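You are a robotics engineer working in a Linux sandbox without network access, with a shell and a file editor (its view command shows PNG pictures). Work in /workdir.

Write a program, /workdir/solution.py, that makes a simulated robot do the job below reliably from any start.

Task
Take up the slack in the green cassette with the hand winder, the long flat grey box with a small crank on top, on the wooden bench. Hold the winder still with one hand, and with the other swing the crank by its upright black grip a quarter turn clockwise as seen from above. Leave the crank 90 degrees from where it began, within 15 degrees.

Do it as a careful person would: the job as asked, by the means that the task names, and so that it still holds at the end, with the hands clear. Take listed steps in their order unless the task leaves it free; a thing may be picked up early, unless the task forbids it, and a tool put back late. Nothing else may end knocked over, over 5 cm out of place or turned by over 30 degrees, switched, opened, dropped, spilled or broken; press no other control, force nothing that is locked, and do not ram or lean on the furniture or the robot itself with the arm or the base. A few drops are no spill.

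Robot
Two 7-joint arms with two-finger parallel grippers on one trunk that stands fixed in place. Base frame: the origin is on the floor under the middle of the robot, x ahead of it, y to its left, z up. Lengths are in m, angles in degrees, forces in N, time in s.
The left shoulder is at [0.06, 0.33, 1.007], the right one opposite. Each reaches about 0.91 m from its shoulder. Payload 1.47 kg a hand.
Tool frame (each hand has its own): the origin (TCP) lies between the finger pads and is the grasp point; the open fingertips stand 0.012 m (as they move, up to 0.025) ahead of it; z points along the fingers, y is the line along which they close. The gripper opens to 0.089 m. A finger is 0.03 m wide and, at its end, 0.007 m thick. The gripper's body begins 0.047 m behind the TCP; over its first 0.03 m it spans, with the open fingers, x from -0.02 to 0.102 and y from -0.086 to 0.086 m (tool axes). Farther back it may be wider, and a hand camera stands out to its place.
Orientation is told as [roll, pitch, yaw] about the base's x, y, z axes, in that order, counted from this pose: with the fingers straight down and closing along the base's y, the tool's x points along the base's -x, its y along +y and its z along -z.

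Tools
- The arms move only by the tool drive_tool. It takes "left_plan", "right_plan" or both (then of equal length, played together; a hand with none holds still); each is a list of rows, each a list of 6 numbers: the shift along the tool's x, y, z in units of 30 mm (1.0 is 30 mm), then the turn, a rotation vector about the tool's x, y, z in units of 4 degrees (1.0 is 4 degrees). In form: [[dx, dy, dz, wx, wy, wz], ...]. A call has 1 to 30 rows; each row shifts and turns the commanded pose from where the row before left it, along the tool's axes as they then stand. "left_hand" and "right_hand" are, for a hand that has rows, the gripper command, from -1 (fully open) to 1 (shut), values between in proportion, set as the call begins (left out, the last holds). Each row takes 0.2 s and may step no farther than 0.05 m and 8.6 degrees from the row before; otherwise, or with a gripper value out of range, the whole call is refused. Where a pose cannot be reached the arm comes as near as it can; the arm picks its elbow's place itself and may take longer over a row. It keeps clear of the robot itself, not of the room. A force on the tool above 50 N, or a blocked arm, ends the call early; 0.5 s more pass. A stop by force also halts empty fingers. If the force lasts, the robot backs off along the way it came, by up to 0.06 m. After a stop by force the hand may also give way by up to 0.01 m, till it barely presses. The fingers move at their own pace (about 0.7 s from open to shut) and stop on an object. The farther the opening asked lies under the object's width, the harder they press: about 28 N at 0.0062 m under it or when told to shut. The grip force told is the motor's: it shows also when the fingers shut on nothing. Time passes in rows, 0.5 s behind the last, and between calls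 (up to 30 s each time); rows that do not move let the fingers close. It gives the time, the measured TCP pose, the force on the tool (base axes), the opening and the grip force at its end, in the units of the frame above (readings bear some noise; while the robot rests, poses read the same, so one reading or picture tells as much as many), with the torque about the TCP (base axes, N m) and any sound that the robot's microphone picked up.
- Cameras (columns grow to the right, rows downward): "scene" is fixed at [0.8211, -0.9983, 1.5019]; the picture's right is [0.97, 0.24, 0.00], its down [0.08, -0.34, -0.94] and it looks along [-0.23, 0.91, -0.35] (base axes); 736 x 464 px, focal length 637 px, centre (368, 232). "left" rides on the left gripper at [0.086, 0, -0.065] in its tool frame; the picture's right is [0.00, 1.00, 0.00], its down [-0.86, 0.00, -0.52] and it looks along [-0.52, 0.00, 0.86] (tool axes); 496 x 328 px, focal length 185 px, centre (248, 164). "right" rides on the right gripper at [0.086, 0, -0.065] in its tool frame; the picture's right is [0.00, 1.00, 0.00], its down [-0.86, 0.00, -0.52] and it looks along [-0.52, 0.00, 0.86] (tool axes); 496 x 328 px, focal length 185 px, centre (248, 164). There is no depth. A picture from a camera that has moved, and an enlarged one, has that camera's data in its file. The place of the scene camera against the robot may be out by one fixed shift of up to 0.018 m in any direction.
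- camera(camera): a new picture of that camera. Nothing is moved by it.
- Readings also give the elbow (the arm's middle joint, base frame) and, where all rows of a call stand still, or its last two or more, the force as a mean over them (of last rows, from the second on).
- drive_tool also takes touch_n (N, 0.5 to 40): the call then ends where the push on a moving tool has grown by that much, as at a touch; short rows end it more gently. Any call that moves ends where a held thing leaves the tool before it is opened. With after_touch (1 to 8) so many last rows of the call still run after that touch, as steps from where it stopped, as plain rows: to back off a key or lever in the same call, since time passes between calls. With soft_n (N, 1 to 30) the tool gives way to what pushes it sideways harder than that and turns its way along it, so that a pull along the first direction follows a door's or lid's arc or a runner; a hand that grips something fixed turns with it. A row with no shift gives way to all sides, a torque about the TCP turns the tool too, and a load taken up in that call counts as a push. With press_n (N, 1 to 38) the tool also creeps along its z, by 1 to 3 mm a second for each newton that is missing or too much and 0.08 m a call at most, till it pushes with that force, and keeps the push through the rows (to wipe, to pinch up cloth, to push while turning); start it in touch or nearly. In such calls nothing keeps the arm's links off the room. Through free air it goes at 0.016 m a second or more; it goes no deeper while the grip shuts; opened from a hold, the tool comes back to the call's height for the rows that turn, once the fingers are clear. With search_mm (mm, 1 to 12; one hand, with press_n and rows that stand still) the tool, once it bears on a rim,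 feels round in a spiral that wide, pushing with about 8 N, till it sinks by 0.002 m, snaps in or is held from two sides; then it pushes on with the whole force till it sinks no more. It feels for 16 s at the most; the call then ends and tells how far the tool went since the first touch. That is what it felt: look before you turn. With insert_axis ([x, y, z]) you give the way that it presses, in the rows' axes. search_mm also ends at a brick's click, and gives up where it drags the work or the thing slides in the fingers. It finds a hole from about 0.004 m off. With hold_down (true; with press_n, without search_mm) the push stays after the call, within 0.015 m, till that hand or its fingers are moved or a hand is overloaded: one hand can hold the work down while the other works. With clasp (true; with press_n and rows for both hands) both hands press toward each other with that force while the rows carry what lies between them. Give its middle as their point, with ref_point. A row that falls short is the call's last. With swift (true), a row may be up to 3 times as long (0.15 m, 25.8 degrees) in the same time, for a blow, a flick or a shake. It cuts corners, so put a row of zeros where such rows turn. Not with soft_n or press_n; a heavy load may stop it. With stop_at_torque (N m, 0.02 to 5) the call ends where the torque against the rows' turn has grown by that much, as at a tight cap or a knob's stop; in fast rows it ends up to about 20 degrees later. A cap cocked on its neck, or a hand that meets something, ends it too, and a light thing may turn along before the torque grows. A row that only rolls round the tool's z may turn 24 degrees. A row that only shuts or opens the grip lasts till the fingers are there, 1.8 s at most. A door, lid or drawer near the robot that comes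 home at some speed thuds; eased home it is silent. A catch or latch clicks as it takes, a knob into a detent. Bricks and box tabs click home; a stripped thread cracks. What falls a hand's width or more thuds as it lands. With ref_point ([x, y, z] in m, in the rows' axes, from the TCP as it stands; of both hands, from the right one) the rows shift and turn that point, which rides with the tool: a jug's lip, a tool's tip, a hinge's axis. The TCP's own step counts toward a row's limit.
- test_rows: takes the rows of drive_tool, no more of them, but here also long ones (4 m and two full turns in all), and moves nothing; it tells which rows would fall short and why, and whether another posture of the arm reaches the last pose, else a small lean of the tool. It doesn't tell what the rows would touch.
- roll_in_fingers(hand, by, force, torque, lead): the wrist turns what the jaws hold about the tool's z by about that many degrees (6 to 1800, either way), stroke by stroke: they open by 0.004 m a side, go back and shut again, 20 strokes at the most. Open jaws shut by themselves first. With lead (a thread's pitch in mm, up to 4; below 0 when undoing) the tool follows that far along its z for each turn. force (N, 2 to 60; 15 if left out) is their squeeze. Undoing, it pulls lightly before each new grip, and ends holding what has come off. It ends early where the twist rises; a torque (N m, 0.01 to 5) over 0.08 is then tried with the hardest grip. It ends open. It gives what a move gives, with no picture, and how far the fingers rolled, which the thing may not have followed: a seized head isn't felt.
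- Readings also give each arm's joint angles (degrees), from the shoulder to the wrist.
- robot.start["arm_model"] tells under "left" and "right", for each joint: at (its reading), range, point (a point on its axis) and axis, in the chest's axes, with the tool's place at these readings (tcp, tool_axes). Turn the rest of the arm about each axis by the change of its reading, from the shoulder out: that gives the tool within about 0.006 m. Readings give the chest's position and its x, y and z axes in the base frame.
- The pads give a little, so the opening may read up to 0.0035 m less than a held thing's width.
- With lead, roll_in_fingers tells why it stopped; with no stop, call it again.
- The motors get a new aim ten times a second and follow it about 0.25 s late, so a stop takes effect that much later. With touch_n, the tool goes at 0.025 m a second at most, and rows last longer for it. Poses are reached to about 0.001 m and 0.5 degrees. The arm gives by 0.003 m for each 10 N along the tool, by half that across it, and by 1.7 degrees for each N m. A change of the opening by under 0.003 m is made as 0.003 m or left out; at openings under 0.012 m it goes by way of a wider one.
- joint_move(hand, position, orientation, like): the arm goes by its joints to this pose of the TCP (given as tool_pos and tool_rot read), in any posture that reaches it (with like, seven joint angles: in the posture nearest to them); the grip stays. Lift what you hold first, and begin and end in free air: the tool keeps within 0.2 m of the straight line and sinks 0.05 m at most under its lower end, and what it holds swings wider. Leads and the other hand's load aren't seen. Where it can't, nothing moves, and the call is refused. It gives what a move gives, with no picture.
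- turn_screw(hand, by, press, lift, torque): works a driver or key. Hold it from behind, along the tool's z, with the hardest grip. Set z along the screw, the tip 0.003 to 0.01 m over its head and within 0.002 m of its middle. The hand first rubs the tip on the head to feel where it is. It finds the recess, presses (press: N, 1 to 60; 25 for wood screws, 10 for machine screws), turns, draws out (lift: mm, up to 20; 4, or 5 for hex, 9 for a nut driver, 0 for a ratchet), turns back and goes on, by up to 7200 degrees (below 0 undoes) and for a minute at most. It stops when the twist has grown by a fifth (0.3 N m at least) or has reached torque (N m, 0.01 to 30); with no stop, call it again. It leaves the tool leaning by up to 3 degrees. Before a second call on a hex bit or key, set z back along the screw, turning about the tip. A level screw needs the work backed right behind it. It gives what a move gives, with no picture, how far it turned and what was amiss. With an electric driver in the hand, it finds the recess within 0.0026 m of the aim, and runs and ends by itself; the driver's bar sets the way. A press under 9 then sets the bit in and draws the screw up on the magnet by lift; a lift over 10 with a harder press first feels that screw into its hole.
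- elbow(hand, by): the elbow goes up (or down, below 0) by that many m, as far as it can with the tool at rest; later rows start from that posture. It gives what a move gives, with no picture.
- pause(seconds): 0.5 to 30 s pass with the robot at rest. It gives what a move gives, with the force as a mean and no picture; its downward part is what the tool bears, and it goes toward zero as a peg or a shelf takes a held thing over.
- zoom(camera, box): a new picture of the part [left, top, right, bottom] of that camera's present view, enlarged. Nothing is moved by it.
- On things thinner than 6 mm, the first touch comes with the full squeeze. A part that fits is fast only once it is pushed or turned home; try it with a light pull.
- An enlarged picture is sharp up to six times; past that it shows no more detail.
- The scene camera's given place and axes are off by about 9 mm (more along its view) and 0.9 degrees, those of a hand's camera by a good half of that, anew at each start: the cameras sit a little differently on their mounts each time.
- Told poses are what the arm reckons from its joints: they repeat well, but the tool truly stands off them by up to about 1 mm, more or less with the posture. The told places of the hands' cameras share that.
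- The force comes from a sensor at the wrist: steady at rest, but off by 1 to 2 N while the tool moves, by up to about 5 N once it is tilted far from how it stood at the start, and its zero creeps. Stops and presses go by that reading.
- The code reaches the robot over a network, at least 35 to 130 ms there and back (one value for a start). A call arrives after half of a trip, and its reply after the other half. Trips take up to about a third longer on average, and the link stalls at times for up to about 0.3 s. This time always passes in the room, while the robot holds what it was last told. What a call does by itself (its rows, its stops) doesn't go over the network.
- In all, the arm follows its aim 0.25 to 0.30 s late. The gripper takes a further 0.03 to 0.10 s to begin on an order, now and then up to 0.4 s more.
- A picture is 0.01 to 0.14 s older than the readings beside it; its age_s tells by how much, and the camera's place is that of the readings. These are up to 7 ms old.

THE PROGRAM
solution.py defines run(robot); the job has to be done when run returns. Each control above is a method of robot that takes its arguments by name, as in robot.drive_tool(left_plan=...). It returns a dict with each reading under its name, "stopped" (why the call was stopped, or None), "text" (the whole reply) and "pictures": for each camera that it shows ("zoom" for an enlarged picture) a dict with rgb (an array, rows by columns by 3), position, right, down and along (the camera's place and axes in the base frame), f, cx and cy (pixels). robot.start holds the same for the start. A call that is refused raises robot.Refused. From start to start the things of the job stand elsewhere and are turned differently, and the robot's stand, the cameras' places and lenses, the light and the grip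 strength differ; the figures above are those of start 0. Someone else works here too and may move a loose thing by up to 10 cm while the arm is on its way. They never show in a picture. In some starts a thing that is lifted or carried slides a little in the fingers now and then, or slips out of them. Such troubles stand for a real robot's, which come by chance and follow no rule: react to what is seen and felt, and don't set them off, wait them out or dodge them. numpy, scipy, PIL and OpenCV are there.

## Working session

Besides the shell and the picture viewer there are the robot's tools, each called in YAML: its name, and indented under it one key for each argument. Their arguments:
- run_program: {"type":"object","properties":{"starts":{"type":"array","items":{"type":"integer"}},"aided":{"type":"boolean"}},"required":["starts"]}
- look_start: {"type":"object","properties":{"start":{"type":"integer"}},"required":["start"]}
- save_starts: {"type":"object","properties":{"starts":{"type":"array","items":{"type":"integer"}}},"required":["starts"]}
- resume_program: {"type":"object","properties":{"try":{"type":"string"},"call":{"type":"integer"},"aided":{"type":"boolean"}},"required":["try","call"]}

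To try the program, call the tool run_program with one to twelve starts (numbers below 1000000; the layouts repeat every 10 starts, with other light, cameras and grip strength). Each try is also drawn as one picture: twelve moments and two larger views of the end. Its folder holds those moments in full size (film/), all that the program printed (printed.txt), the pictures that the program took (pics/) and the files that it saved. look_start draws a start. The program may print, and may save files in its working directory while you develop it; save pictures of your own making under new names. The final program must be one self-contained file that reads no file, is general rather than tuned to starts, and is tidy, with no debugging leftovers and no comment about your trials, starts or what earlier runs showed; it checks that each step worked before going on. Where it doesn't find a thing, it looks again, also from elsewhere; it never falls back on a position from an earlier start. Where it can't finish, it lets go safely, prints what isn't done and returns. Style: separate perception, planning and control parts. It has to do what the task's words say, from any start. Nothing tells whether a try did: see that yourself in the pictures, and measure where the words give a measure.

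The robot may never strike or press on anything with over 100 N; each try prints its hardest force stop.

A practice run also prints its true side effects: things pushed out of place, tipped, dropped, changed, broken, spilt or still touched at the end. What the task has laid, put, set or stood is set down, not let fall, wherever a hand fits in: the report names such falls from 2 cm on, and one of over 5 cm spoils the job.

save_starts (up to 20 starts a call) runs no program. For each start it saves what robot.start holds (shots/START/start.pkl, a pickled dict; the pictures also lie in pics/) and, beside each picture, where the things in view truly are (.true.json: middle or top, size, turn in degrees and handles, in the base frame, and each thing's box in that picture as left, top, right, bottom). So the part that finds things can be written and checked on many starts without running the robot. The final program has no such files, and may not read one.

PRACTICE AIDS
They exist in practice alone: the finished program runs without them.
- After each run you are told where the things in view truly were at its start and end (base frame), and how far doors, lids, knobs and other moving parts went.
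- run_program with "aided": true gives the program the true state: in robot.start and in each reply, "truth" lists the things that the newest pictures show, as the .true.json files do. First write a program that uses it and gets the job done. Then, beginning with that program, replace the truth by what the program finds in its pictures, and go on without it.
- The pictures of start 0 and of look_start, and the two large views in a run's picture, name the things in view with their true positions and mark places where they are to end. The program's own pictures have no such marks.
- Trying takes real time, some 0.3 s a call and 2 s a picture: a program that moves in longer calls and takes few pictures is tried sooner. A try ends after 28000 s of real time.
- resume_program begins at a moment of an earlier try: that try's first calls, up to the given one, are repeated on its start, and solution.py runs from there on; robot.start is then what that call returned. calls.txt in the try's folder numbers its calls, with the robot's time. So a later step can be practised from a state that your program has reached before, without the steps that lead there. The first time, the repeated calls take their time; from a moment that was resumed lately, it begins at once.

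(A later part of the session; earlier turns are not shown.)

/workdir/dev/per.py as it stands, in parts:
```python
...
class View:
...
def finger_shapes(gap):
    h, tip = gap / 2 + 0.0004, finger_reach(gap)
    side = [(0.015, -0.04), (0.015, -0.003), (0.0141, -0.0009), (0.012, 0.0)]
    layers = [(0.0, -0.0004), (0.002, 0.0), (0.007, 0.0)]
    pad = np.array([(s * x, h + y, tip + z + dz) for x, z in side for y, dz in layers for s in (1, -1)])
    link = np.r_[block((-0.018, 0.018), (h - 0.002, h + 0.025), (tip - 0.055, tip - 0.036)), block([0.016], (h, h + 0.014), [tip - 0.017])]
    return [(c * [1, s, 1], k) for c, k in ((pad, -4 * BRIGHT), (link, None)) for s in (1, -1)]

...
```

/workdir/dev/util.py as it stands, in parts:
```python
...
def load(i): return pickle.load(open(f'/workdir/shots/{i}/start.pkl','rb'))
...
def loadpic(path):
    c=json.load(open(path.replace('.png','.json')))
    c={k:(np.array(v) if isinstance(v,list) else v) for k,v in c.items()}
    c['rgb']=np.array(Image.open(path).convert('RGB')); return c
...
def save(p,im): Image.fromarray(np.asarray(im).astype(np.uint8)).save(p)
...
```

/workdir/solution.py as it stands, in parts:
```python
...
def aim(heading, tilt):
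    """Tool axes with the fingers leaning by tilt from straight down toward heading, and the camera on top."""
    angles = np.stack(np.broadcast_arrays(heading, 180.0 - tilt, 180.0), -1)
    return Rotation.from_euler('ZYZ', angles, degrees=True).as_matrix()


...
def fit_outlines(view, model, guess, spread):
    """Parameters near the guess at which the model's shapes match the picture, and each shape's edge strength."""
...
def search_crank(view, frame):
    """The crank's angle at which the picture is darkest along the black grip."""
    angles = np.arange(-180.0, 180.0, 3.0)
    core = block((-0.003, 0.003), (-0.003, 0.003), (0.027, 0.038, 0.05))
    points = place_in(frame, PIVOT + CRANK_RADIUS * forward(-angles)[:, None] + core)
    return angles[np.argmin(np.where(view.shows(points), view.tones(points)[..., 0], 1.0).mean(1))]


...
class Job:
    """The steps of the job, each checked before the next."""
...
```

```bash
cd /workdir && cat solution.py | sed -n 521,1200p
```

```text
def backed_off(pose, back, up):
    place, turn = pose
    return place - back * turn[..., 2] + up * UP, turn


def hold_pose(state, hold):
    """The pose in which the heel of the shut fingertips rests on the tray's rim."""
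    x, y, heading, tilt = hold
    turn = aim(state[3] + heading, tilt)
    spot = np.stack([x, y, np.full_like(x, RIM_TOP)], -1) - 0.002 * forward(heading)
    return place_in(state, spot) - turn @ HEEL, turn


def grip_pose(state, grip, angle, swing):
    """The pose that pinches the grip at this crank angle, with the hand swung clockwise from its middle heading."""
    heading, tilt = state[3] + grip[0] - swing, grip[1]
    drop = finger_reach(GRIP_WIDTH) * np.cos(np.radians(tilt)) + 0.015 * np.sin(np.radians(tilt))
    foot = place_in(state, PIVOT + CRANK_RADIUS * forward(-angle) + CRANK_ARM_TOP * UP)
    return foot - 0.005 * forward(heading) + np.multiply.outer(drop + 0.005, UP), aim(heading, tilt)


def next_stroke(remaining):
    """An even share of the turn that remains."""
    return remaining / max(1, np.ceil(abs(remaining) / (1.15 * STROKE)))


def stroke_poses(pose, state, stroke):
    """The tool carried rigidly round the crank's pivot."""
    place, turn = pose
    pivot = place_in(state, PIVOT)
    angles = np.linspace(0, stroke, int(np.ceil(abs(stroke) / 3)) + 1)[1:]
    return [(pivot + spin(-angle) @ (place - pivot), spin(-angle) @ turn) for angle in angles]


def hold_options(arm, state, bench):
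    """Ways to press on the rim, clear of the cassette and over the bench: holds, (hover, hold) postures, costs."""
    which, veer, tilt, swivel = block(range(len(RIM_SPOTS)), (-30, -15, 0, 15, 30), (25, 35, 42, 50, 58),
                                      (-60, -45, -30, -15, 0, 20)).T
    x, y = np.array(RIM_SPOTS)[which.astype(int)].T
    spot = place_in(state, np.c_[x, y, np.zeros_like(x)])
    holds = np.array([x, y, bearing(spot - arm.shoulder) + veer - state[3], tilt])
    place, turn = pose = hold_pose(state, holds)
    tips = block(np.linspace(-0.015, 0.015, 11), (-0.007, 0.007), HEEL[2] - np.linspace(0, 0.012, 5))
    cassette = np.r_[place_in(state, (state[5] - 0.05, state[6], 0)), state[3] + state[7]]
    free = box_distance(place[:, None] + tips @ turn.transpose(0, 2, 1), cassette,
                        (-0.05, -0.032, 0), (0.05, 0.032, CASSETTE_TOP)).min(1)
    support = (seen_from(bench, spot)[:, :2] * [1, -1]).min(1)
    holding, reached = arm.posture(pose, swivel)
    hovering, lifts = arm.solve(backed_off(pose, 0.03, 0.065), holding)
    room = np.minimum(box_clearance(arm.balls(hovering, FULL_GAP), room_boxes(bench)),
                      box_clearance(arm.balls(holding, 0.0), room_boxes(bench)))
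    chains = np.stack([hovering, holding], 1)
    cost = (strain(chains) + 3 * shortfall(free, 0.006) + 3 * shortfall(support, 0.045) + 8 * shortfall(room, 0.04)
            + (x / 0.07) ** 2 + (tilt / 50) ** 2 + 0.1 * (veer / 30) ** 2 + 0.1 * (swivel / 45) ** 2)
    best = cheapest(cost, reached & lifts & (free > 0.002) & (support > 0.01) & (room > 0.005), 300)
    return holds.T[best], chains[best], cost[best]


def grip_options(arm, state, bench, remaining):
    """Ways to carry the grip through the turn: grips, chains of postures from the ready one on, and costs."""
    veer, tilt, swivel = block((-24, -12, 0, 12, 24), (30, 40, 48, 55, 62, 67), (-15, 5, 25, 45)).T
    grips = np.array([bearing(place_in(state, PIVOT) - arm.shoulder) + veer - state[3], tilt])
    stroke = next_stroke(remaining)
    count = max(1, round(remaining / stroke)) if stroke else 1
    poses = [grip_pose(state, grips, state[4] + (done + share) * stroke, (share - 0.5) * stroke)
             for done in range(count) for share in (0, 0.5, 1)]
    middle, reached = arm.posture(poses[1], swivel)
    before, enters = arm.follow(middle, [poses[0], backed_off(poses[0], 0.04, 0), backed_off(poses[0], 0.06, 0.06)])
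    after, leaves = arm.follow(middle, poses[2:] + [backed_off(poses[-1], 0.06, 0.06)])
    chains = np.concatenate([before[:, ::-1], after], 1)
    room = box_clearance(arm.balls(chains.reshape(-1, 7), LOOSE_GAP), room_boxes(bench))
    room = room.reshape(len(chains), -1).min(1)
    cost = (strain(chains) + 8 * shortfall(room, 0.03) + ((tilt - 40) / 30) ** 2
            + 0.1 * (veer / 24) ** 2 + 0.1 * (swivel / 45) ** 2)
    best = cheapest(cost, reached & enters & leaves & (room > 0.005), 40)
    return grips.T[best], chains[best], cost[best]


def plan_job(arms, state, bench, remaining):
    """The best pair of a hold and a grip that keep out of each other's way, with either hand in either part."""
    plans = []
    for cranker, holder in itertools.permutations(HANDS):
        holds, hold_chains, hold_costs = hold_options(arms[holder], state, bench)
        if not len(holds):
            continue
        hovering = arms[holder].balls(hold_chains[:, 0], FULL_GAP)
        holding = arms[holder].balls(hold_chains[:, 1], 0.0)
        for grip, chain, grip_cost in zip(*grip_options(arms[cranker], state, bench, remaining)):
            if plans and grip_cost + hold_costs[0] > min(plan.cost for plan in plans):
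                break
            apart = np.minimum(arm_clearance(holding, arms[cranker].balls(chain, LOOSE_GAP)).min(1),
                               arm_clearance(hovering, arms[cranker].balls(chain[:1], LOOSE_GAP))[:, 0])
            cost = grip_cost + hold_costs + 8 * shortfall(apart, 0.05)
            for best in cheapest(cost, apart > 0.012, 1):
                ready = {holder: hold_chains[best, 0], cranker: chain[0]}
                plans.append(Plan(cost[best], state, holder, cranker, holds[best], grip, ready))
    return min(plans, key=lambda plan: plan.cost, default=None)


def plan_survey(arm, target, height):
    """A posture with the camera as nearly over the target as the arm's reach and its own fingers allow."""
    tilt, extra, swivel = block(range(30, 61, 5), (0, 0.04, 0.08, 0.15), (10, 30)).T
    heading = bearing(target[:3] - arm.shoulder)
    short = height * np.tan(np.radians(tilt - 30)) + extra
    turn = aim(heading, tilt)
    place = target[:3] + height * UP - short[:, None] * forward(heading) - turn @ CAMERA_MOUNT
    joints, reached = arm.posture((place, turn), swivel)
    best = cheapest(short + 0.3 * extra + swivel / 1e4, reached & (joints[:, 3] > np.radians(40)), 1)
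    return joints[best[0]] if len(best) else None


def plan_route(arm, start, goal, gap, boxes, other):
    """Postures that lead from start to goal past the boxes and the other arm's balls, or None."""
    random = np.random.default_rng(0)
    shares = np.linspace(0, 1, 13)[1:, None]

    def clearance(joints):
        balls = arm.balls(joints, gap)
        return np.minimum(box_clearance(balls, boxes), arm_clearance(balls, other)[:, 0])

    def judge(vias):
        stops = np.concatenate([np.tile(start, (len(vias), 1, 1)), vias, np.tile(goal, (len(vias), 1, 1))], 1)
        legs = np.diff(stops, axis=1)
        room = clearance((stops[:, :3, None] + legs[:, :, None] * shares).reshape(-1, 7)).reshape(len(vias), 3, -1)
        length = np.linalg.norm(legs * [1, 1, 0.7, 0.7, 0.3, 0.3, 0.15], axis=2)
        least = room.min((1, 2))
        return (length * (1 + 15 * shortfall(room, 0.06).mean(2))).sum(1) + 30 * np.maximum(0, 0.03 - least), least

    ends = clearance(np.array([start, goal])).min()
    best = start + (goal - start) * np.array([[1 / 3], [2 / 3]])
    for scale in (0.35, 0.3, 0.2, 0.2, 0.2, 0.12, 0.12, 0.12, 0.08, 0.08, 0.05, 0.05):
        if judge(best[None])[1][0] > 0.05:
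            break
        nudges = random.normal(0, scale, (100, 2, 7)) * (random.random((100, 2, 7)) < 0.5)
        vias = np.r_[best[None], np.clip(best + nudges, arm.low, arm.high)]
        best = vias[np.argmin(judge(vias)[0])]
    return [*best, goal] if judge(best[None])[1][0] > max(min(0.01, ends - 0.004), -0.03) else None


# ----------------------------------------------------------------------------------------------------------------
# Control
# ----------------------------------------------------------------------------------------------------------------

class Setback(Exception):
    """A step did not work out: the hands draw back, and the job goes on from a fresh look."""


class Rig:
    """The robot's hands and cameras, in the base frame."""

    def __init__(self, robot):
        self.robot = robot
        self.reading = robot.start
        self.arms = {hand: Arm(robot.start, hand) for hand in HANDS}
        self.mounts = {hand: calibrate_camera(robot.start['pictures'][hand], self.pose(hand), self.gap(hand))
                       for hand in HANDS}

    def pose(self, hand):
        turn = Rotation.from_euler('xyz', self.reading[hand + '_tool_rot'], degrees=True).as_matrix()
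        return np.array(self.reading[hand + '_tool_pos']), turn @ FINGERS_DOWN

    def joints(self, hand):
        return np.radians(self.reading[hand + '_joint angles'])

    def gap(self, hand):
        return self.reading[hand + '_finger_gap']

    def force(self, hand):
        return np.array(self.reading[hand + '_force'])

    def view(self, camera, picture):
        covers = [shape.corners for hand in HANDS for shape in finger_shapes(self.pose(hand), self.gap(hand))]
        shift = self.pose(camera)[1] @ self.mounts[camera][0] if camera in HANDS else 0.0
        return View(picture, shift, covers)

    def look(self, camera):
        picture = self.robot.camera(camera=camera)['pictures'][camera]
        if camera in HANDS and self.gap(camera) > 0.95 * FULL_GAP:
            mount = calibrate_camera(picture, self.pose(camera), self.gap(camera))
            self.mounts[camera] = max(self.mounts[camera], mount, key=lambda mount: mount[1])
        return self.view(camera, picture)

    def drive(self, hand, rows, gap=None, **options):
        """Returns why the call ended early, or None."""
        options[hand + '_plan'] = np.array(rows, float).tolist()
        if gap is not None:
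            options[hand + '_hand'] = 1 - 2 * gap / FULL_GAP
        self.reading = self.robot.drive_tool(**options)
        return self.reading['stopped']

    def set_gap(self, hand, gap):
        self.drive(hand, np.zeros((4, 6)), gap)

    def glide(self, hand, poses, gap=None, step=0.015, **options):
        """Moves the tool straight from pose to pose."""
        place, turn = self.pose(hand)
        rows = []
        for next_place, next_turn in poses:
            twist = Rotation.from_matrix(turn.T @ next_turn).as_rotvec()
            count = int(max(np.linalg.norm(next_place - place) / step, np.degrees(np.linalg.norm(twist)) / 5)) + 1
            for _ in range(count):
                rows.append(np.r_[turn.T @ (next_place - place) / count / 0.03, np.degrees(twist) / count / 4])
                turn = turn @ Rotation.from_rotvec(twist / count).as_matrix()
            place = next_place
        for first in range(0, len(rows), 30):
            stopped = self.drive(hand, rows[first:first + 30], gap, **options)
            if stopped:
                return stopped
        return None

    def reach(self, hand, poses, gap=None):
        """A slow move that is meant to meet nothing."""
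        stopped = self.glide(hand, poses, gap, step=0.008, touch_n=6)
        if stopped or np.linalg.norm(self.pose(hand)[0] - poses[-1][0]) > 0.005:
            raise Setback(f'the {hand} hand did not get to its place ({stopped or "out of reach"})')

    def press_down(self, hand, force):
        down = (self.pose(hand)[1].T @ -UP).tolist()
        self.drive(hand, np.zeros((6, 6)), press_n=force, insert_axis=down, hold_down=True)

    def route(self, hand, goal, boxes):
        other = HANDS[1 - HANDS.index(hand)]
        in_the_way = self.arms[other].balls(self.joints(other)[None], self.gap(other))
        return plan_route(self.arms[hand], self.joints(hand), goal, self.gap(hand), boxes, in_the_way)

    def travel(self, hand, route):
        """Takes the arm through free air, posture by posture."""
        if route is None:
            raise Setback(f'no clear way for the {hand} arm')
        for joints in route:
            (place,), (turn,) = self.arms[hand].pose(joints[None])
            angles = Rotation.from_matrix(turn @ FINGERS_DOWN).as_euler('xyz', degrees=True)
            self.reading = self.robot.joint_move(hand=hand, position=place.tolist(), orientation=angles.tolist(),
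                                                 like=np.degrees(joints).tolist())
            if self.reading['stopped'] or np.linalg.norm(self.pose(hand)[0] - place) > 0.01:
                raise Setback(f'the {hand} arm was held up on its way ({self.reading["stopped"]})')


class Job:
    """The steps of the job, each checked before the next."""

    def __init__(self, robot):
        self.rig = Rig(robot)
        self.state = None
        self.bench = None
        self.start_angle = None
        self.turned = 0.0
        self.lowered = []
        self.unloaded = None

    def remaining(self):
        return QUARTER_TURN - self.turned

    def boxes(self, winder):
        if self.bench is not None:
            return room_boxes(self.bench) + winder_boxes(winder)
        return [(np.array([0.45, 0, winder[2], 0]), (0, -2, -1), (2, 2, 0.1))]

    def note(self, state):
        self.state = state
        if self.start_angle is not None:
            self.turned += wrap(state[4] - self.start_angle - self.turned)

    def measure(self, hand):
        for _ in range(2):
            state = measure_winder(self.rig.look(hand), self.state)
            if state is not None:
                return self.note(state)
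        raise Setback(f'the {hand} camera does not show the winder')

    def check_plan(self, plan):
        ends = [(-0.13, 0, 0), (0.13, 0, 0)]
        if np.linalg.norm(place_in(self.state, ends) - place_in(plan.state, ends), axis=1).max() > 0.018:
            raise Setback('the winder has been moved')

    def survey(self, guess, height):
        """Looks down on a likely place of the winder; true if it is there."""
        rig = self.rig
        posture = plan_survey(rig.arms['right'], guess, height)
        route = None if posture is None else rig.route('right', posture, self.boxes(guess))
        if route is None:
            return False
        rig.travel('right', route)
        view = rig.look('right')
        for rise in (0, 0.025, -0.025, 0.05, -0.05):
            state = measure_winder(view, guess + [0, 0, rise, 0])
            if state is not None:
                self.note(state)
                if self.bench is None:
                    self.bench = measure_bench(view, state)
                return True
        return False

    def find_winder(self, pictures=None):
        """Searches all cameras' pictures; failing that, again with the right hand looking out to other sides."""
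        rig = self.rig
        ahead = np.array([0.65, 0.0, USUAL_TOP, 0.0])
        for pan, height in ((None, 0.3), (0, 0.34), (-35, 0.3)):
            if pan is not None:
                lookout = np.r_[rig.arms['right'].home[:6], 0] + np.radians([pan, 0, 0, 0, 0, -40, 0])
                rig.travel('right', rig.route('right', lookout, self.boxes(ahead)))
            views = [rig.view(camera, pictures[camera]) if pictures and pan is None else rig.look(camera)
                     for camera in HANDS + ('scene',)]
            matches = sorted((search_winder(view, ahead, 0.75) for view in views), key=lambda match: -match[0])
            for likeness, guess in matches[:2]:
                if likeness > 0.55 and self.survey(guess, height):
                    return
        raise Setback('the winder was not found')

    def find_again(self):
        """Looks from where the hands are; failing that, clears the view and searches anew."""
        for hand in HANDS:
            state = measure_winder(self.rig.look(hand), self.state)
            if state is not None:
                return self.note(state)
        self.go_home('left')
        self.find_winder()

    def go_home(self, hand):
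        rig = self.rig
        rig.travel(hand, rig.route(hand, rig.arms[hand].home, self.boxes(self.state)))

    def take_places(self):
        """Plans the job and brings both hands to their places above the winder."""
        rig = self.rig
        plan = plan_job(rig.arms, self.state, self.bench, self.remaining())
        if plan is None:
            raise Setback('the hands cannot both work on the winder where it lies')
        rig.set_gap(plan.cranker, LOOSE_GAP)
        for hand in HANDS:
            route = rig.route(hand, plan.ready[hand], self.boxes(self.state))
            if route is None and hand == 'right':
                self.go_home('left')
                route = rig.route(hand, plan.ready[hand], self.boxes(self.state))
            rig.travel(hand, route)
        return plan

    def hold_winder(self, plan):
        rig, hand = self.rig, plan.holder
        for height in (0.025, 0.008):
            self.measure(hand)
            self.check_plan(plan)
            self.lowered = [hand]
            rig.reach(hand, [backed_off(hold_pose(self.state, plan.hold), 0, height)], gap=0.0)
        self.unloaded = rig.force(hand)
        pose = hold_pose(self.state, plan.hold)
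        touched = rig.glide(hand, [backed_off(pose, 0, -0.01)], step=0.002, touch_n=3)
        if not touched or rig.pose(hand)[0][2] - pose[0][2] > 0.0035:
            raise Setback('the fingertips did not come down on the winder')
        rig.press_down(hand, HOLD_FORCE)
        self.measure(hand)
        if np.linalg.norm((hold_pose(self.state, plan.hold)[0] - rig.pose(hand)[0])[:2]) > 0.008:
            raise Setback('the fingertips are not on the rim')

    def check_hold(self, plan):
        if (self.rig.force(plan.holder) - self.unloaded)[2] < HOLD_FORCE / 2:
            raise Setback('the hold on the winder has slackened')

    def swing_once(self, plan):
        """Pinches the grip, carries it through one stroke and lets it go."""
        rig, hand = self.rig, plan.cranker
        stroke = next_stroke(self.remaining())
        rig.reach(hand, [grip_pose(self.state, plan.grip, self.state[4], -stroke / 2)])
        self.measure(hand)
        pose = grip_pose(self.state, plan.grip, self.state[4], -stroke / 2)
        if abs((pose[0] - rig.pose(hand)[0]) @ pose[1][:, 1]) > 0.0007:
            rig.reach(hand, [pose])
        if self.start_angle is None:
            self.start_angle = self.state[4]
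        rig.set_gap(hand, PINCH_GAP)
        if not PINCH_GAP + 0.0008 < rig.gap(hand) < GRIP_WIDTH + 0.004:
            raise Setback('the fingers did not close on the grip')
        self.check_hold(plan)
        rig.glide(hand, stroke_poses(rig.pose(hand), self.state, stroke), touch_n=30)
        rig.set_gap(hand, LOOSE_GAP)

    def turn_crank(self, plan):
        rig, hand = self.rig, plan.cranker
        self.measure(hand)
        self.check_plan(plan)
        self.check_hold(plan)
        self.lowered.insert(0, hand)
        pose = grip_pose(self.state, plan.grip, self.state[4], -next_stroke(self.remaining()) / 2)
        rig.reach(hand, [backed_off(pose, 0.045, 0)])
        self.measure(hand)
        for _ in range(6):
            if abs(self.remaining()) <= TURN_AIM:
                return
            self.check_plan(plan)
            self.swing_once(plan)
            self.measure(hand)
        if abs(self.remaining()) > TURN_AIM:
            raise Setback('the crank does not follow the hand')

    def draw_back(self):
        """Frees the grip and lifts that hand away, then the holding one."""
        rig = self.rig
        while self.lowered:
            hand = self.lowered.pop(0)
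            if self.lowered:
                rig.set_gap(hand, LOOSE_GAP)
            pose = rig.pose(hand)
            rise = np.clip(self.state[2] + 0.13 - pose[0][2], 0.02, 0.08)
            rig.glide(hand, [backed_off(pose, 0.01, 0.02), backed_off(pose, 0.045, rise)])

    def attempt(self, pictures):
        if self.state is None:
            self.find_winder(pictures)
        else:
            self.find_again()
        if abs(self.remaining()) > 2 * TURN_AIM:
            plan = self.take_places()
            self.hold_winder(plan)
            self.turn_crank(plan)
            self.draw_back()
            self.measure(plan.cranker)
        if abs(self.remaining()) > 2 * TURN_AIM:
            raise Setback('the crank did not stay at a quarter turn')


def run(robot):
    job = Job(robot)
    for attempt in range(5):
        try:
            job.attempt(None if attempt else robot.start['pictures'])
        except (Setback, robot.Refused) as setback:
            print(f'Setback: {setback}.')
            job.draw_back()
        else:
            print(f'Done: the crank stands {job.turned:.0f} degrees clockwise of where it began.')
            return
    print(f'Not done: the crank was last seen {job.turned:.0f} of {QUARTER_TURN:.0f} degrees round.')
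```

```bash
cd /workdir && cp solution.py dev/main.py && cp solution.py dev/main_v1.py && cat > dev/tail.py <<'EOF'


# ---- development logging ----
_run = run


class _Spy:
    def __init__(self, robot):
        self._r = robot
        self.start = robot.start
        self.Refused = robot.Refused
        self.n = 0
        self.log = open('log.txt', 'w')
        self.truth = robot.start.get('truth')

    def say(self, *a):
        print(*a, file=self.log, flush=True)

    def __getattr__(self, name):
        fn = getattr(self._r, name)

        def call(**kw):
            self.n += 1
            try:
                r = fn(**kw)
            except Exception as e:
                self.say(self.n, name, 'REFUSED', e)
                raise
            if r.get('truth'):
                self.truth = r['truth']
            if name == 'camera':
                self.say(self.n, 'camera', kw['camera'])
                return r
            hand = kw.get('hand') or ('left' if 'left_plan' in kw else 'right')
            opts = {k: (np.round(v, 2).tolist() if not isinstance(v, str) else v) for k, v in kw.items() if not k.endswith('_plan') and k not in ('position', 'orientation', 'like', 'hand')}
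            rows = len(kw.get(hand + '_plan', []))
            self.say(self.n, 't%.1f' % r['time_s'], name, hand, rows, opts, 'pos', r[hand + '_tool_pos'], 'gap', r[hand + '_finger_gap'], 'FL', r['left_force'], 'FR', r['right_force'], r['stopped'] or '', [l for l in r['text'].splitlines() if 'sound' in l.lower() or 'heard' in l.lower()] or '')
            return r
        return call


def run(robot):
    import time
    spy = _Spy(robot)
    note0, plan0 = Job.note, Job.take_places

    def note(self, state):
        note0(self, state)
        msg = 'state %s turned %.1f' % (np.round(state[:5], 4).tolist(), self.turned)
        try:
            w = [t for t in spy.truth if t['name'] == 'hand winder'][0]
            c = [t for t in spy.truth if t['name'] == 'winder crank'][0]
            msg += ' | true %s yaw %s tilt %s crank %s' % (w.get('centre'), w.get('yaw'), w.get('tilt'), c.get('now'))
        except Exception as e:
            pass
        spy.say('   ', msg)

    def take_places(self):
        plan = plan0(self)
        spy.say('    plan', round(plan.cost, 2), plan.holder, np.round(plan.hold, 3), np.round(plan.grip, 1), 'bench', np.round(self.bench, 3))
        return plan

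    Job.note, Job.take_places = note, take_places
    try:
        _run(spy)
    finally:
        Job.note, Job.take_places = note0, plan0
EOF
cat > dev/build.sh <<'EOF'
#!/bin/bash
cd /workdir
if [ "$1" = dev ]; then cat dev/main.py dev/tail.py > solution.py; else cp dev/main.py solution.py; fi
python3 -c "import ast;ast.parse(open('/workdir/solution.py').read())" && echo built $1
EOF
chmod +x dev/build.sh && dev/build.sh dev; python3 - <<'EOF'
import json,glob
print(json.dumps(json.load(open(glob.glob('/workdir/shots/9/**/*right*.true.json',recursive=True)[0])))[:2500])
EOF
```

```text
built dev
{"time_s": 0.0, "things": [{"name": "hand winder", "centre": [0.787, 0.171, 0.87], "size": [0.26, 0.11, 0.041], "yaw": -75.0, "tilt": 0, "foot_top_z": [0.85, 0.891], "box": [290, 209, 380, 252]}, {"name": "winder crank", "centre": [0.814, 0.073, 0.908], "handles": [[0.818, 0.057, 0.924]], "moves": "turns", "axis": [0.0, 0.0, -1.0], "pivot": [0.808, 0.094, 0.885], "now": -0.0, "shut_open": [0.0, 360.0], "box": [296, 239, 314, 260]}]}
```

run_program:
  starts: [9,2]
  aided: true

```text
start 9: the program ran to its end; ended at 121 s after 68 calls; force stops 0; side effects: none; picture: runs/014_start9/film.png
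truly, at the start (base frame, m): hand winder middle [0.787, 0.171, 0.87], turned -75.0 degrees; winder crank middle [0.814, 0.073, 0.908], turned to -0.0 degrees (shut 0.0, open 360.0)
truly, at the end (base frame, m): hand winder middle [0.787, 0.171, 0.87], turned -75.0 degrees; winder crank middle [0.814, 0.073, 0.908], turned to -0.0 degrees (shut 0.0, open 360.0); old mix cassette middle [0.774, 0.219, 0.891], turned -75.0 degrees; deck record button middle [1.0, 0.24, 0.923], slid to -0.0 (shut 0.0, open 0.003); master cassette middle [0.73, -0.13, 0.856], turned -88.0 degrees; deck play button middle [1.0, 0.202, 0.923], slid to -0.0 (shut 0.0, open 0.003); deck rewind button middle [1.0, 0.164, 0.923], slid to -0.0 (shut 0.0, open 0.003); deck stop button middle [1.0, 0.088, 0.923], slid to -0.0 (shut 0.0, open 0.003); deck forward button middle [1.0, 0.126, 0.923], slid to -0.0 (shut 0.0, open 0.003); deck power switch middle [1.035, 0.042, 0.926], slid to 0.0 (shut 0.0, open 0.014); duplicator power switch middle [1.022, -0.123, 0.931], slid to 0.0 (shut 0.0, open 0.014); deck level knob middle [1.078, 0.035, 0.929], turned to 135.0 degrees (shut 0.0, open 270.0); deck lid middle [1.105, 0.175, 0.94], turned to -0.0 degrees (shut 0.0, open 100.0); cassette deck middle [1.07, 0.13, 0.893], turned -90.0 degrees; tape duplicator middle [1.083, -0.24, 0.895], turned -90.0 degrees
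truly, parts that move: winder crank turns from 0 (shut) to 360 (open) degrees: -0 at the start, -0 to -0 on the way, -0 at the end; deck stop button slides from 0 (shut) to 3 (open) mm: -0 at the start, -0 to -0 on the way, -0 at the end; deck forward button slides from 0 (shut) to 3 (open) mm: -0 at the start, -0 to -0 on the way, -0 at the end; deck rewind button slides from 0 (shut) to 3 (open) mm: -0 at the start, -0 to -0 on the way, -0 at the end; deck play button slides from 0 (shut) to 3 (open) mm: -0 at the start, -0 to -0 on the way, -0 at the end; deck record button slides from 0 (shut) to 3 (open) mm: -0 at the start, -0 to -0 on the way, -0 at the end; tape bench first drawer slides from 0 (shut) to 360 (open) mm: 0 at the start, 0 to 0 on the way, 0 at the end; deck level knob turns from 0 (shut) to 270 (open) degrees: 135 at the start, 135 to 135 on the way, 135 at the end
Setback: the left camera does not show the winder.
Setback: the left camera does not show the winder.
Setback: the left camera does not show the winder.
Setback: the left camera does not show the winder.
Setback: the left camera does not show the winder.
Not done: the crank was last seen 0 of 90 degrees round.

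start 2: the program ran to its end; ended at 59 s after 33 calls; force stops 0; side effects: none; picture: runs/014_start2/film.png
truly, at the start (base frame, m): hand winder middle [0.717, 0.089, 0.87], turned -97.0 degrees; winder crank middle [0.705, -0.012, 0.908], turned to 0.0 degrees (shut 0.0, open 360.0)
truly, at the end (base frame, m): hand winder middle [0.717, 0.089, 0.87], turned -97.0 degrees; winder crank middle [0.705, -0.012, 0.908], turned to 0.0 degrees (shut 0.0, open 360.0); master cassette middle [0.73, -0.13, 0.856], turned -88.0 degrees; old mix cassette middle [0.723, 0.139, 0.891], turned -97.0 degrees; blank cassette middle [0.74, -0.26, 0.856], turned -88.0 degrees; tape bench first drawer middle [0.826, -0.025, 0.728], slid to 0.0 (shut 0.0, open 0.36); duplicator power switch middle [1.022, -0.123, 0.931], slid to 0.0 (shut 0.0, open 0.014); deck stop button middle [1.0, 0.088, 0.923], slid to -0.0 (shut 0.0, open 0.003); deck power switch middle [1.035, 0.042, 0.926], slid to 0.0 (shut 0.0, open 0.014); deck forward button middle [1.0, 0.126, 0.923], slid to -0.0 (shut 0.0, open 0.003); deck rewind button middle [1.0, 0.164, 0.923], slid to -0.0 (shut 0.0, open 0.003); deck level knob middle [1.078, 0.035, 0.929], turned to 135.0 degrees (shut 0.0, open 270.0); deck play button middle [1.0, 0.202, 0.923], slid to -0.0 (shut 0.0, open 0.003)
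truly, parts that move: winder crank turns from 0 (shut) to 360 (open) degrees: 0 at the start, 0 to 0 on the way, 0 at the end; deck stop button slides from 0 (shut) to 3 (open) mm: -0 at the start, -0 to -0 on the way, -0 at the end; deck forward button slides from 0 (shut) to 3 (open) mm: -0 at the start, -0 to -0 on the way, -0 at the end; deck rewind button slides from 0 (shut) to 3 (open) mm: -0 at the start, -0 to -0 on the way, -0 at the end; deck play button slides from 0 (shut) to 3 (open) mm: -0 at the start, -0 to -0 on the way, -0 at the end; deck power switch slides from 0 (shut) to 14 (open) mm: 0 at the start, 0 to 0 on the way, 0 at the end; tape bench first drawer slides from 0 (shut) to 360 (open) mm: 0 at the start, 0 to 0 on the way, 0 at the end; deck record button slides from 0 (shut) to 3 (open) mm: -0 at the start, -0 to -0 on the way, -0 at the end
Setback: it found no way there; nothing moved.
Setback: it found no way there; nothing moved.
Setback: it found no way there; nothing moved.
Setback: it found no way there; nothing moved.
Setback: it found no way there; nothing moved.
Not done: the crank was last seen 0 of 90 degrees round.
```

```bash
cd /workdir && cut -c1-260 runs/014_start9/log.txt | head -40; echo; cut -c1-260 runs/014_start2/log.txt | head -24; ls runs/014_start9 runs/014_start9/pics
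```

```text
1 t6.1 joint_move right 0 {} pos [0.5012, -0.0068, 1.1712] gap 0.0888 FL [0.0, 0.0, 0.0] FR [-1.2, 0.0, 0.5]  
2 t7.9 joint_move right 0 {} pos [0.6111, 0.0729, 1.13] gap 0.0888 FL [0.1, -0.2, 0.0] FR [-2.0, 0.2, 1.2]  
3 t9.7 joint_move right 0 {} pos [0.7091, 0.123, 1.0798] gap 0.0888 FL [-0.1, -0.2, -0.1] FR [-3.6, 0.3, 1.5]  
4 camera right
    state [0.7865, 0.1728, 0.8871, 285.6996, -0.3305] turned 0.0 | true [0.787, 0.171, 0.87] yaw -75.0 tilt 0 crank -0.0
5 t15.7 drive_tool right 4 {'right_hand': 0.21} pos [0.709, 0.123, 1.08] gap 0.0348 FL [-0.1, 0.2, 0.0] FR [-3.4, 0.4, 1.5]  
6 t17.6 joint_move right 0 {} pos [0.7358, 0.0953, 1.0427] gap 0.0348 FL [0.1, -0.2, -0.1] FR [-3.6, 0.0, 1.1]  
7 t19.5 joint_move right 0 {} pos [0.7601, 0.0634, 1.027] gap 0.0348 FL [0.1, 0.2, -0.1] FR [-3.5, 0.4, 1.5]  
8 t20.6 joint_move right 0 {} pos [0.7832, 0.0246, 1.0397] gap 0.0348 FL [0.2, 0.3, 0.1] FR [-3.8, 0.1, 1.7]  
9 t24.5 joint_move left 0 {} pos [0.081, -0.0716, 1.3035] gap 0.0888 FL [0.1, 0.2, -0.2] FR [-4.0, 0.3, 1.6]  
10 t27.3 joint_move left 0 {} pos [0.6733, 0.0985, 1.2811] gap 0.0888 FL [0.1, 1.1, 0.7] FR [-3.9, 0.4, 1.5]  
11 t28.9 joint_move left 0 {} pos [0.8017, 0.2334, 1.0137] gap 0.0888 FL [0.3, 0.9, 0.1] FR [-3.9, 0.4, 1.7]  
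    plan 1.6 left [-5.00000e-02  4.20000e-02 -2.93073e+02  2.50000e+01] [-256.   48.] bench [0.649 0.299 0.852 0.646]
12 camera left
    state [0.7875, 0.1714, 0.8835, 285.0389, -0.095] turned 0.0 | true [0.787, 0.171, 0.87] yaw -75.0 tilt 0 crank -0.0
13 t33.5 drive_tool left 10 {'touch_n': 6, 'left_hand': 1.0} pos [0.8175, 0.2304, 0.9431] gap 0.0 FL [0.2, 0.5, 0.7] FR [-3.8, 0.4, 1.6]  
14 camera left
15 camera left
16 t38.8 drive_tool left 8 {} pos [0.7988, 0.2329, 1.0541] gap 0.0 FL [0.4, 0.7, 0.4] FR [-4.1, 0.2, 1.8]  
17 camera right
    state [0.7858, 0.1712, 0.8884, 285.8298, 0.8003] turned 0.0 | true [0.787, 0.171, 0.87] yaw -75.0 tilt 0 crank -0.0
18 t43.4 drive_tool right 4 {'right_hand': 0.21} pos [0.7831, 0.0252, 1.0395] gap 0.0348 FL [0.3, 0.6, 0.4] FR [-3.7, 0.2, 1.6]  
19 t44.6 joint_move right 0 {} pos [0.787, 0.017, 1.0193] gap 0.0348 FL [0.1, 0.7, 0.4] FR [-3.7, -0.2, 1.8]  
20 t45.9 joint_move right 0 {} pos [0.7889, 0.0129, 1.0188] gap 0.0348 FL [0.4, 0.5, 0.5] FR [-3.4, 0.0, 1.3]  
21 t47.0 joint_move right 0 {} pos [0.79, 0.0163, 1.0414] gap 0.0348 FL [0.3, 0.7, 0.4] FR [-3.7, 0.1, 1.4]  
22 t49.6 joint_move left 0 {} pos [0.8008, 0.2323, 1.0418] gap 0.0 FL [0.2, 0.4, 0.6] FR [-3.8, 0.2, 1.3]  
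23 t50.5 joint_move left 0 {} pos [0.8009, 0.2308, 1.0274] gap 0.0 FL [0.6, 0.5, 0.1] FR [-3.8, 0.3, 1.4]  
24 t51.5 joint_move left 0 {} pos [0.8017, 0.2296, 1.0155] gap 0.0 FL [0.1, 0.7, 0.7] FR [-3.8, 0.0, 1.2]  
    plan 1.57 left [-5.00000e-02  4.20000e-02 -2.78328e+02  2.50000e+01] [-244.3   48. ] bench [0.649 0.299 0.852 0.646]
25 camera left
    state [0.7869, 0.1713, 0.8833, 285.0344, -0.9926] turned 0.0 | true [0.787, 0.171, 0.87] yaw -75.0 tilt 0 crank -0.0
26 t56.1 drive_tool left 10 {'touch_n': 6, 'left_hand': 1.0} pos [0.8169, 0.23, 0.9428] gap 0.0 FL [0.3, 0.8, 0.6] FR [-3.7, 0.2, 1.4]  
27 camera left
28 camera left
29 t60.4 drive_tool left 8 {} pos [0.7972, 0.2281, 1.0538] gap 0.0 FL [0.3, 0.7, 0.3] FR [-3.5, 0.2, 1.4]  
30 camera right
    state [0.7852, 0.1711, 0.8886, 285.7866, 0.3587] turned 0.0 | true [0.787, 0.171, 0.87] yaw -75.0 tilt 0 crank -0.0
31 t65.7 drive_tool right 4 {'right_hand': 0.21} pos [0.79, 0.0158, 1.0409] gap 0.0348 FL [0.3, 0.8, 0.4] FR [-3.7, 0.2, 1.3]  
32 t66.6 joint_move right 0 {} pos [0.7899, 0.0159, 1.0412] gap 0.0348 FL [0.1, 0.7, 0.5] FR [-3.6, 0.4, 1.3]  
33 t67.5 joint_move right 0 {} pos [0.7899, 0.0159, 1.0411] gap 0.0348 FL [0.2, 0.8, 0.6] FR [-3.8, 0.4, 1.4]  

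1 t6.5 joint_move right 0 {} pos [0.4842, -0.0356, 1.1843] gap 0.0888 FL [0.2, -0.1, -0.1] FR [-0.1, 0.3, -0.4]  
2 t8.3 joint_move right 0 {} pos [0.5866, 0.0271, 1.1391] gap 0.0888 FL [0.0, -0.3, -0.2] FR [0.4, -0.1, -0.7]  
3 t10.1 joint_move right 0 {} pos [0.681, 0.0675, 1.0853] gap 0.0888 FL [-0.2, -0.1, -0.2] FR [0.4, 0.2, -0.3]  
4 camera right
    state [0.7177, 0.0885, 0.8854, 262.7664, -0.9765] turned 0.0 | true [0.717, 0.089, 0.87] yaw -97.0 tilt 0 crank 0.0
5 t15.9 drive_tool right 4 {'right_hand': 0.21} pos [0.6809, 0.0674, 1.0855] gap 0.0347 FL [0.0, -0.2, -0.3] FR [0.3, 0.2, -0.3]  
6 t17.2 joint_move right 0 {} pos [0.6777, 0.0261, 1.057] gap 0.0347 FL [0.2, 0.0, -0.3] FR [0.1, 0.0, 0.2]  
7 t18.6 joint_move right 0 {} pos [0.6783, -0.0183, 1.0433] gap 0.0347 FL [0.3, -0.2, -0.5] FR [0.2, 0.4, -0.1]  
8 t20.7 joint_move right 0 {} pos [0.6861, -0.0686, 1.0443] gap 0.0347 FL [0.0, -0.1, -0.7] FR [0.2, 0.1, 0.2]  
9 joint_move REFUSED it found no way there; nothing moved
10 camera right
    state [0.7178, 0.0877, 0.8859, 262.8076, -0.0877] turned 0.0 | true [0.717, 0.089, 0.87] yaw -97.0 tilt 0 crank 0.0
11 t28.0 drive_tool right 4 {'right_hand': 0.21} pos [0.6861, -0.0687, 1.0444] gap 0.0347 FL [0.0, 0.0, -0.6] FR [0.1, 0.1, -0.3]  
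12 t28.9 joint_move right 0 {} pos [0.6861, -0.0686, 1.0444] gap 0.0347 FL [0.1, 0.0, -0.4] FR [0.3, 0.1, -0.3]  
13 t29.7 joint_move right 0 {} pos [0.6855, -0.0695, 1.0456] gap 0.0347 FL [0.0, 0.1, -0.7] FR [0.7, 0.3, -0.5]  
14 t30.6 joint_move right 0 {} pos [0.6855, -0.0695, 1.0454] gap 0.0347 FL [0.1, -0.1, -0.5] FR [0.7, 0.4, -0.4]  
15 joint_move REFUSED it found no way there; nothing moved
16 camera right
    state [0.7177, 0.0876, 0.8858, 262.7603, -0.2907] turned 0.0 | true [0.717, 0.089, 0.87] yaw -97.0 tilt 0 crank 0.0
17 t37.0 drive_tool right 4 {'right_hand': 0.21} pos [0.6855, -0.0695, 1.0454] gap 0.0347 FL [0.2, -0.1, -0.6] FR [0.6, 0.2, -0.5]  
18 t37.9 joint_move right 0 {} pos [0.6855, -0.0695, 1.0454] gap 0.0347 FL [0.0, 0.1, -0.4] FR [0.6, 0.2, -0.5]  
19 t38.8 joint_move right 0 {} pos [0.6855, -0.0695, 1.0455] gap 0.0347 FL [0.0, 0.0, -0.5] FR [0.7, 0.1, -0.5]  
20 t39.6 joint_move right 0 {} pos [0.6855, -0.0695, 1.0454] gap 0.0347 FL [0.1, 0.0, -0.6] FR [0.6, 0.3, -0.5]  
21 joint_move REFUSED it found no way there; nothing moved
runs/014_start9:
calls.txt
film
film.png
log.txt
pics
printed.txt
solution.py

runs/014_start9/pics:
000_left.json
000_left.png
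000_right.json
000_right.png
000_scene.json
000_scene.png
005_right.json
005_right.png
015_left.json
015_left.png
018_left.json
018_left.png
019_left.json
019_left.png
022_right.json
022_right.png
032_left.json
032_left.png
035_left.json
035_left.png
036_left.json
036_left.png
038_right.json
038_right.png
048_left.json
048_left.png
050_left.json
050_left.png
051_left.json
051_left.png
054_right.json
054_right.png
064_left.json
064_left.png
067_left.json
067_left.png
068_left.json
068_left.png
070_right.json
070_right.png
080_left.json
080_left.png
082_left.json
082_left.png
083_left.json
083_left.png
```

View /workdir/runs/014_start9/film.png

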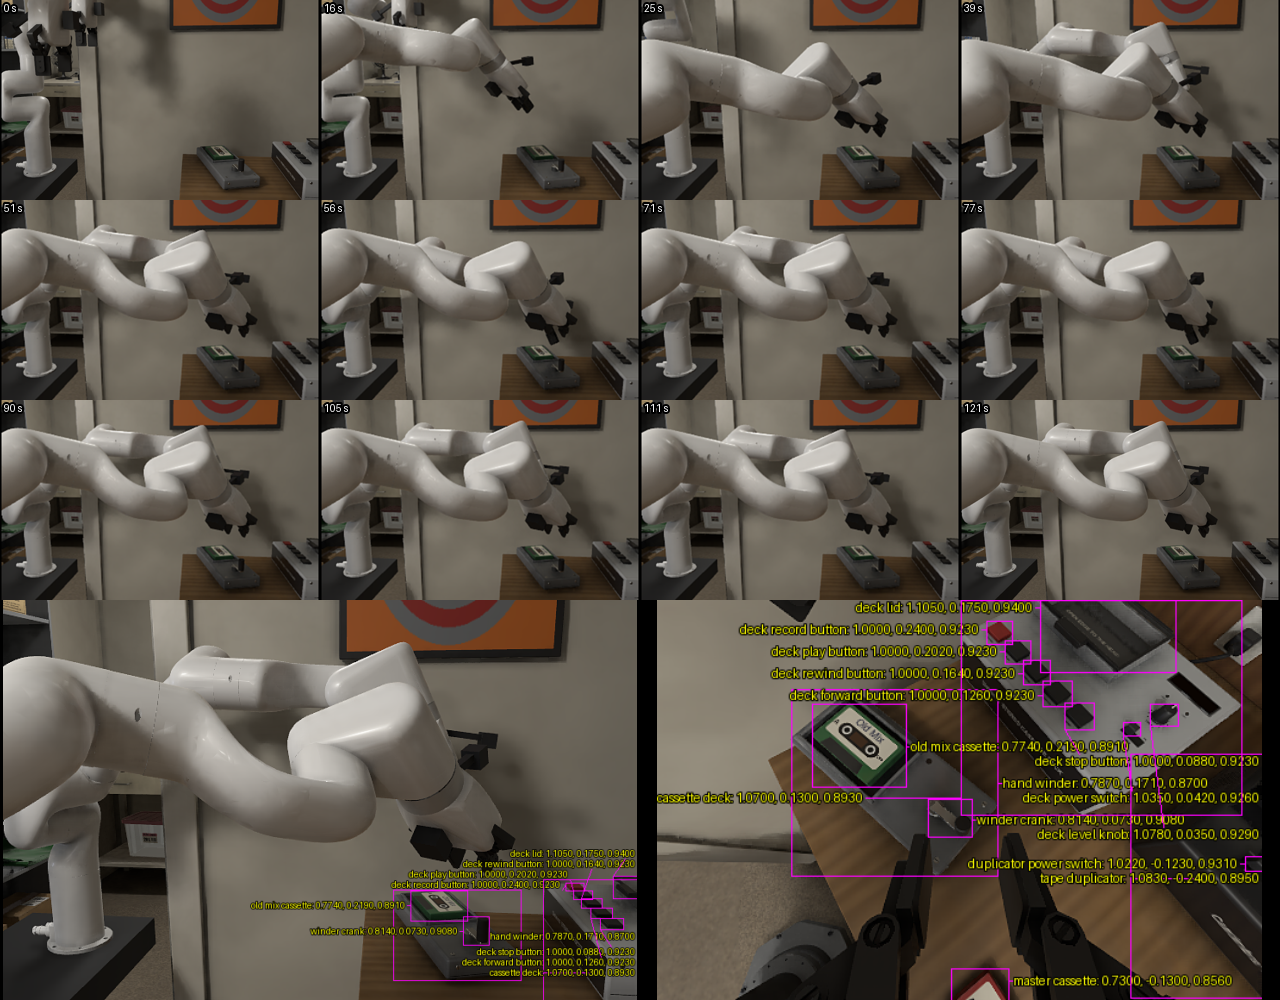

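```bash
cd /workdir && cat dev/util.py && python3 - <<'EOF'
from PIL import Image
a=Image.open('runs/014_start9/pics/015_left.png');b=Image.open('runs/014_start9/pics/018_left.png')
m=Image.new('RGB',(a.width*2,a.height));m.paste(a,(0,0));m.paste(b,(a.width,0))
m.resize((m.width*3//2,m.height*3//2),Image.LANCZOS).save('dev/v1.png')
EOF
cat runs/014_start9/pics/018_left.json
```

```text
import numpy as np, cv2, json, pickle
from PIL import Image
def load(i): return pickle.load(open(f'/workdir/shots/{i}/start.pkl','rb'))
def truth(i):
    T={}
    for c in ['scene','left','right']:
        for t in json.load(open(f'/workdir/shots/{i}/pics/000_{c}.true.json'))['things']: T.setdefault(t['name'],t)
    return T
def loadpic(path):
    c=json.load(open(path.replace('.png','.json')))
    c={k:(np.array(v) if isinstance(v,list) else v) for k,v in c.items()}
    c['rgb']=np.array(Image.open(path).convert('RGB')); return c
def proj(c,p):
    d=np.asarray(p,float)-c['position']; z=d@c['along']
    return np.stack([c['cx']+c['f']*(d@c['right'])/z, c['cy']+c['f']*(d@c['down'])/z],-1)
def ray(c,u):
    u=np.asarray(u,float)
    d=c['along']+c['right']*((u[...,0:1]-c['cx'])/c['f'])+c['down']*((u[...,1:2]-c['cy'])/c['f'])
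    return d
def hit(c,u,z):
    d=ray(c,u); return c['position']+d*((z-c['position'][2])/d[...,2:3])
def rect(c,z,org,yaw,xr,yr,res):
    xs=np.arange(xr[0],xr[1],res); ys=np.arange(yr[1],yr[0],-res)
    X,Y=np.meshgrid(xs,ys); ca,sa=np.cos(yaw),np.sin(yaw)
    P=np.stack([org[0]+ca*X-sa*Y,org[1]+sa*X+ca*Y,np.full_like(X,z)],-1)
    u=proj(c,P).astype(np.float32)-0.5
    bad=((P-c['position'])@c['along'])<0.01; u[bad]=-10
    return cv2.remap(c['rgb'],u[...,0],u[...,1],cv2.INTER_CUBIC)
def grid(im,xr,yr,res,step):
    im=im.copy()
    for x in np.arange(np.ceil(xr[0]/step)*step,xr[1],step):
        u=int(round((x-xr[0])/res)); 
        im[::4,min(u,im.shape[1]-1)]=(0,255,255); cv2.putText(im,f'{x:.2f}',(u+2,10),0,0.35,(255,255,0))
    for y in np.arange(np.ceil(yr[0]/step)*step,yr[1],step):
        v=int(round((yr[1]-y)/res)); im[min(v,im.shape[0]-1),::4]=(0,255,255); cv2.putText(im,f'{y:.2f}',(0,v-2),0,0.35,(255,255,0))
    return im
def save(p,im): Image.fromarray(np.asarray(im).astype(np.uint8)).save(p)
def montage(ims,n):
    h=max(i.shape[0] for i in ims); w=max(i.shape[1] for i in ims)
    M=np.zeros((h*((len(ims)+n-1)//n),w*n,3),np.uint8)
    for k,im in enumerate(ims):
        if im.ndim==2: im=np.dstack([im]*3)
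        M[h*(k//n):h*(k//n)+im.shape[0],w*(k%n):w*(k%n)+im.shape[1]]=im
    return M
{"position": [0.8678, 0.2229, 1.0381], "right": [-0.1365, -0.9906, -0.0035], "down": [-0.9853, 0.1355, 0.1042], "along": [-0.1027, 0.0176, -0.9946], "f": 185.4, "cx": 248.0, "cy": 164.0, "age_s": 0.046}
```

View /workdir/dev/v1.png

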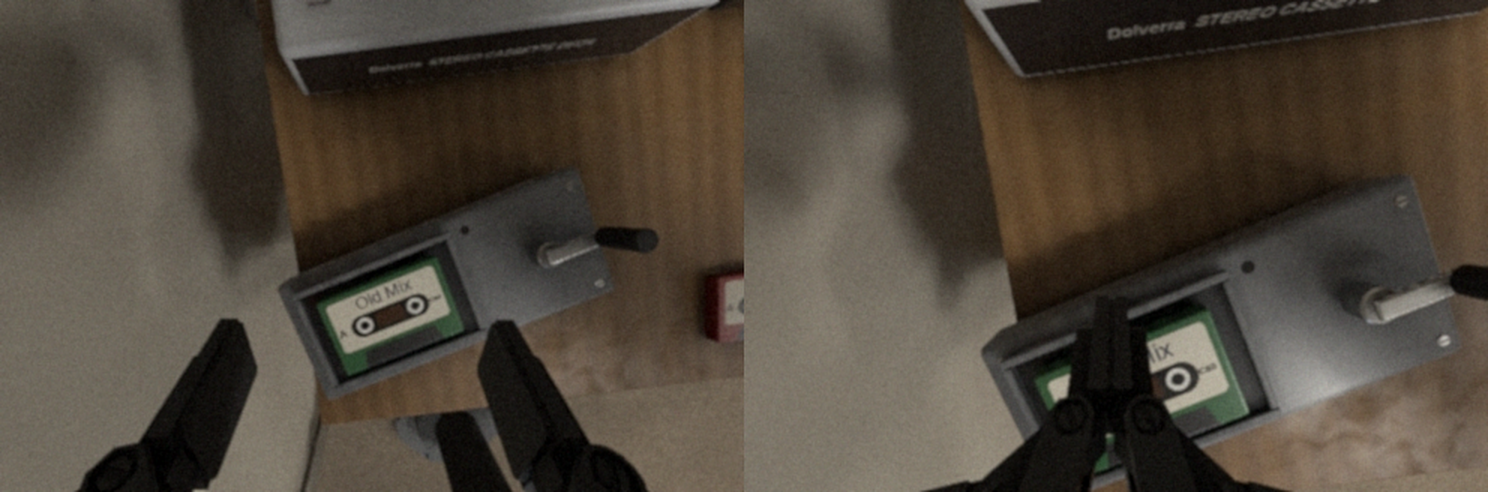

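```bash
cd /workdir && sed -n 1,14p runs/014_start2/calls.txt | cut -c1-400; cat dev/t_plan.py; python3 - <<'EOF'
import sys; sys.path.insert(0,'dev')
from util import *
import main as S
p=loadpic('runs/014_start9/pics/018_left.png')
turn=S.aim(-75-293.07,25); 
covers=[s.corners for s in S.finger_shapes((np.array([0.8175, 0.2304, 0.9431]),turn),0.0)]
v=S.View(p,0,covers)
g=np.array([0.7875, 0.1714, 0.8835, 285.0389, 0,0,0,0])
print(S.search_crank(v,g))
print(S.fit_outlines(v,S.winder_shapes,g,(0.005, 0.005, 0.006, 3, 6, 0.002, 0.002, 1)))
EOF
```

```text
1 6.5 s joint_move
2 8.3 s joint_move
3 10.1 s joint_move
4 10.2 s camera
5 15.9 s drive_tool
6 17.2 s joint_move
7 18.6 s joint_move
8 20.7 s joint_move
9 22.3 s camera
10 28.0 s drive_tool
11 28.9 s joint_move
12 29.7 s joint_move
13 30.6 s joint_move
14 32.5 s camera
import sys,time,pickle; sys.path[:0]=['/workdir','/workdir/dev']
from util import load,truth
from solution import *
np.set_printoptions(precision=2,suppress=True,linewidth=200)
BENCH={L:np.array(v) for Ls,v in (((0,1,2,5,9),(0.66,0.295,0.85,0)),((3,8),(0.66,0.345,0.85,0)),((7,),(0.61,0.345,0.85,0)),((4,),(0.64,-0.222,0.85,-45)),((6,),(0.817,0.096,0.85,-45))) for L in Ls}
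def least(arm,start,route,gap,boxes,other):
    if route is None: return -9,-9
    Q=np.concatenate([np.linspace(a,b,20) for a,b in zip([start]+route[:-1],route)]); B=arm.balls(Q,gap)
    return box_clearance(B,boxes).min(),arm_clearance(B,other).min()
def report(tag,s,w,b,routes=True):
    A={h:Arm(s,h) for h in HANDS}; q={h:np.radians(s[h+'_joint angles']) for h in A}
    t0=time.time(); J=plan_job(A,w,b,90.0); t1=time.time()
    if J is None: print(tag,'NONE'); return
    boxes=room_boxes(b)+winder_boxes(w); out=''
    if routes:
        sv=plan_survey(A['right'],w,0.3); gap={J.holder:FULL_GAP,J.cranker:LOOSE_GAP}
        for h,st,o in (('right',sv,A['left'].balls(q['left'][None],gap['left'])),('left',q['left'],A['right'].balls(J.ready['right'][None],gap['right']))):
            out+=' %.3f/%.3f'%least(A[h],st,plan_route(A[h],st,J.ready[h],gap[h],boxes,o),gap[h],boxes,o)
        out+=' (%.3f)'%box_clearance(A['left'].balls(q['left'][None],FULL_GAP),boxes)[0]
    print(tag,J.holder[0],'%.1f'%J.cost,'hold %.3f %.3f h%.0f t%.0f'%(*J.hold[:2],wrap(J.hold[2]+w[3]),J.hold[3]),np.degrees(J.ready[J.holder]).round().astype(int)[[2,3,5]],'grip h%.0f t%.0f'%(wrap(J.grip[0]+w[3]),J.grip[1]),out,'t %.1f %.1f'%(t1-t0,time.time()-t1))
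    return J
if __name__=='__main__':
  for i in range(10):
    T=truth(i)['hand winder']; report(i,load(i),np.r_[T['centre'][:2],0.885,T['yaw'],0,0,0,0],BENCH[i%10])
-135.0
(array([ 7.84747691e-01,  1.73736286e-01,  8.86488850e-01,  2.84972079e+02,
        1.77715194e-01, -1.75821185e-04, -5.68941676e-04, -1.25093292e-01]), array([0.21337355, 0.55176343, 0.23502319, 0.34994916, 0.        ,
       0.60408383]))
```

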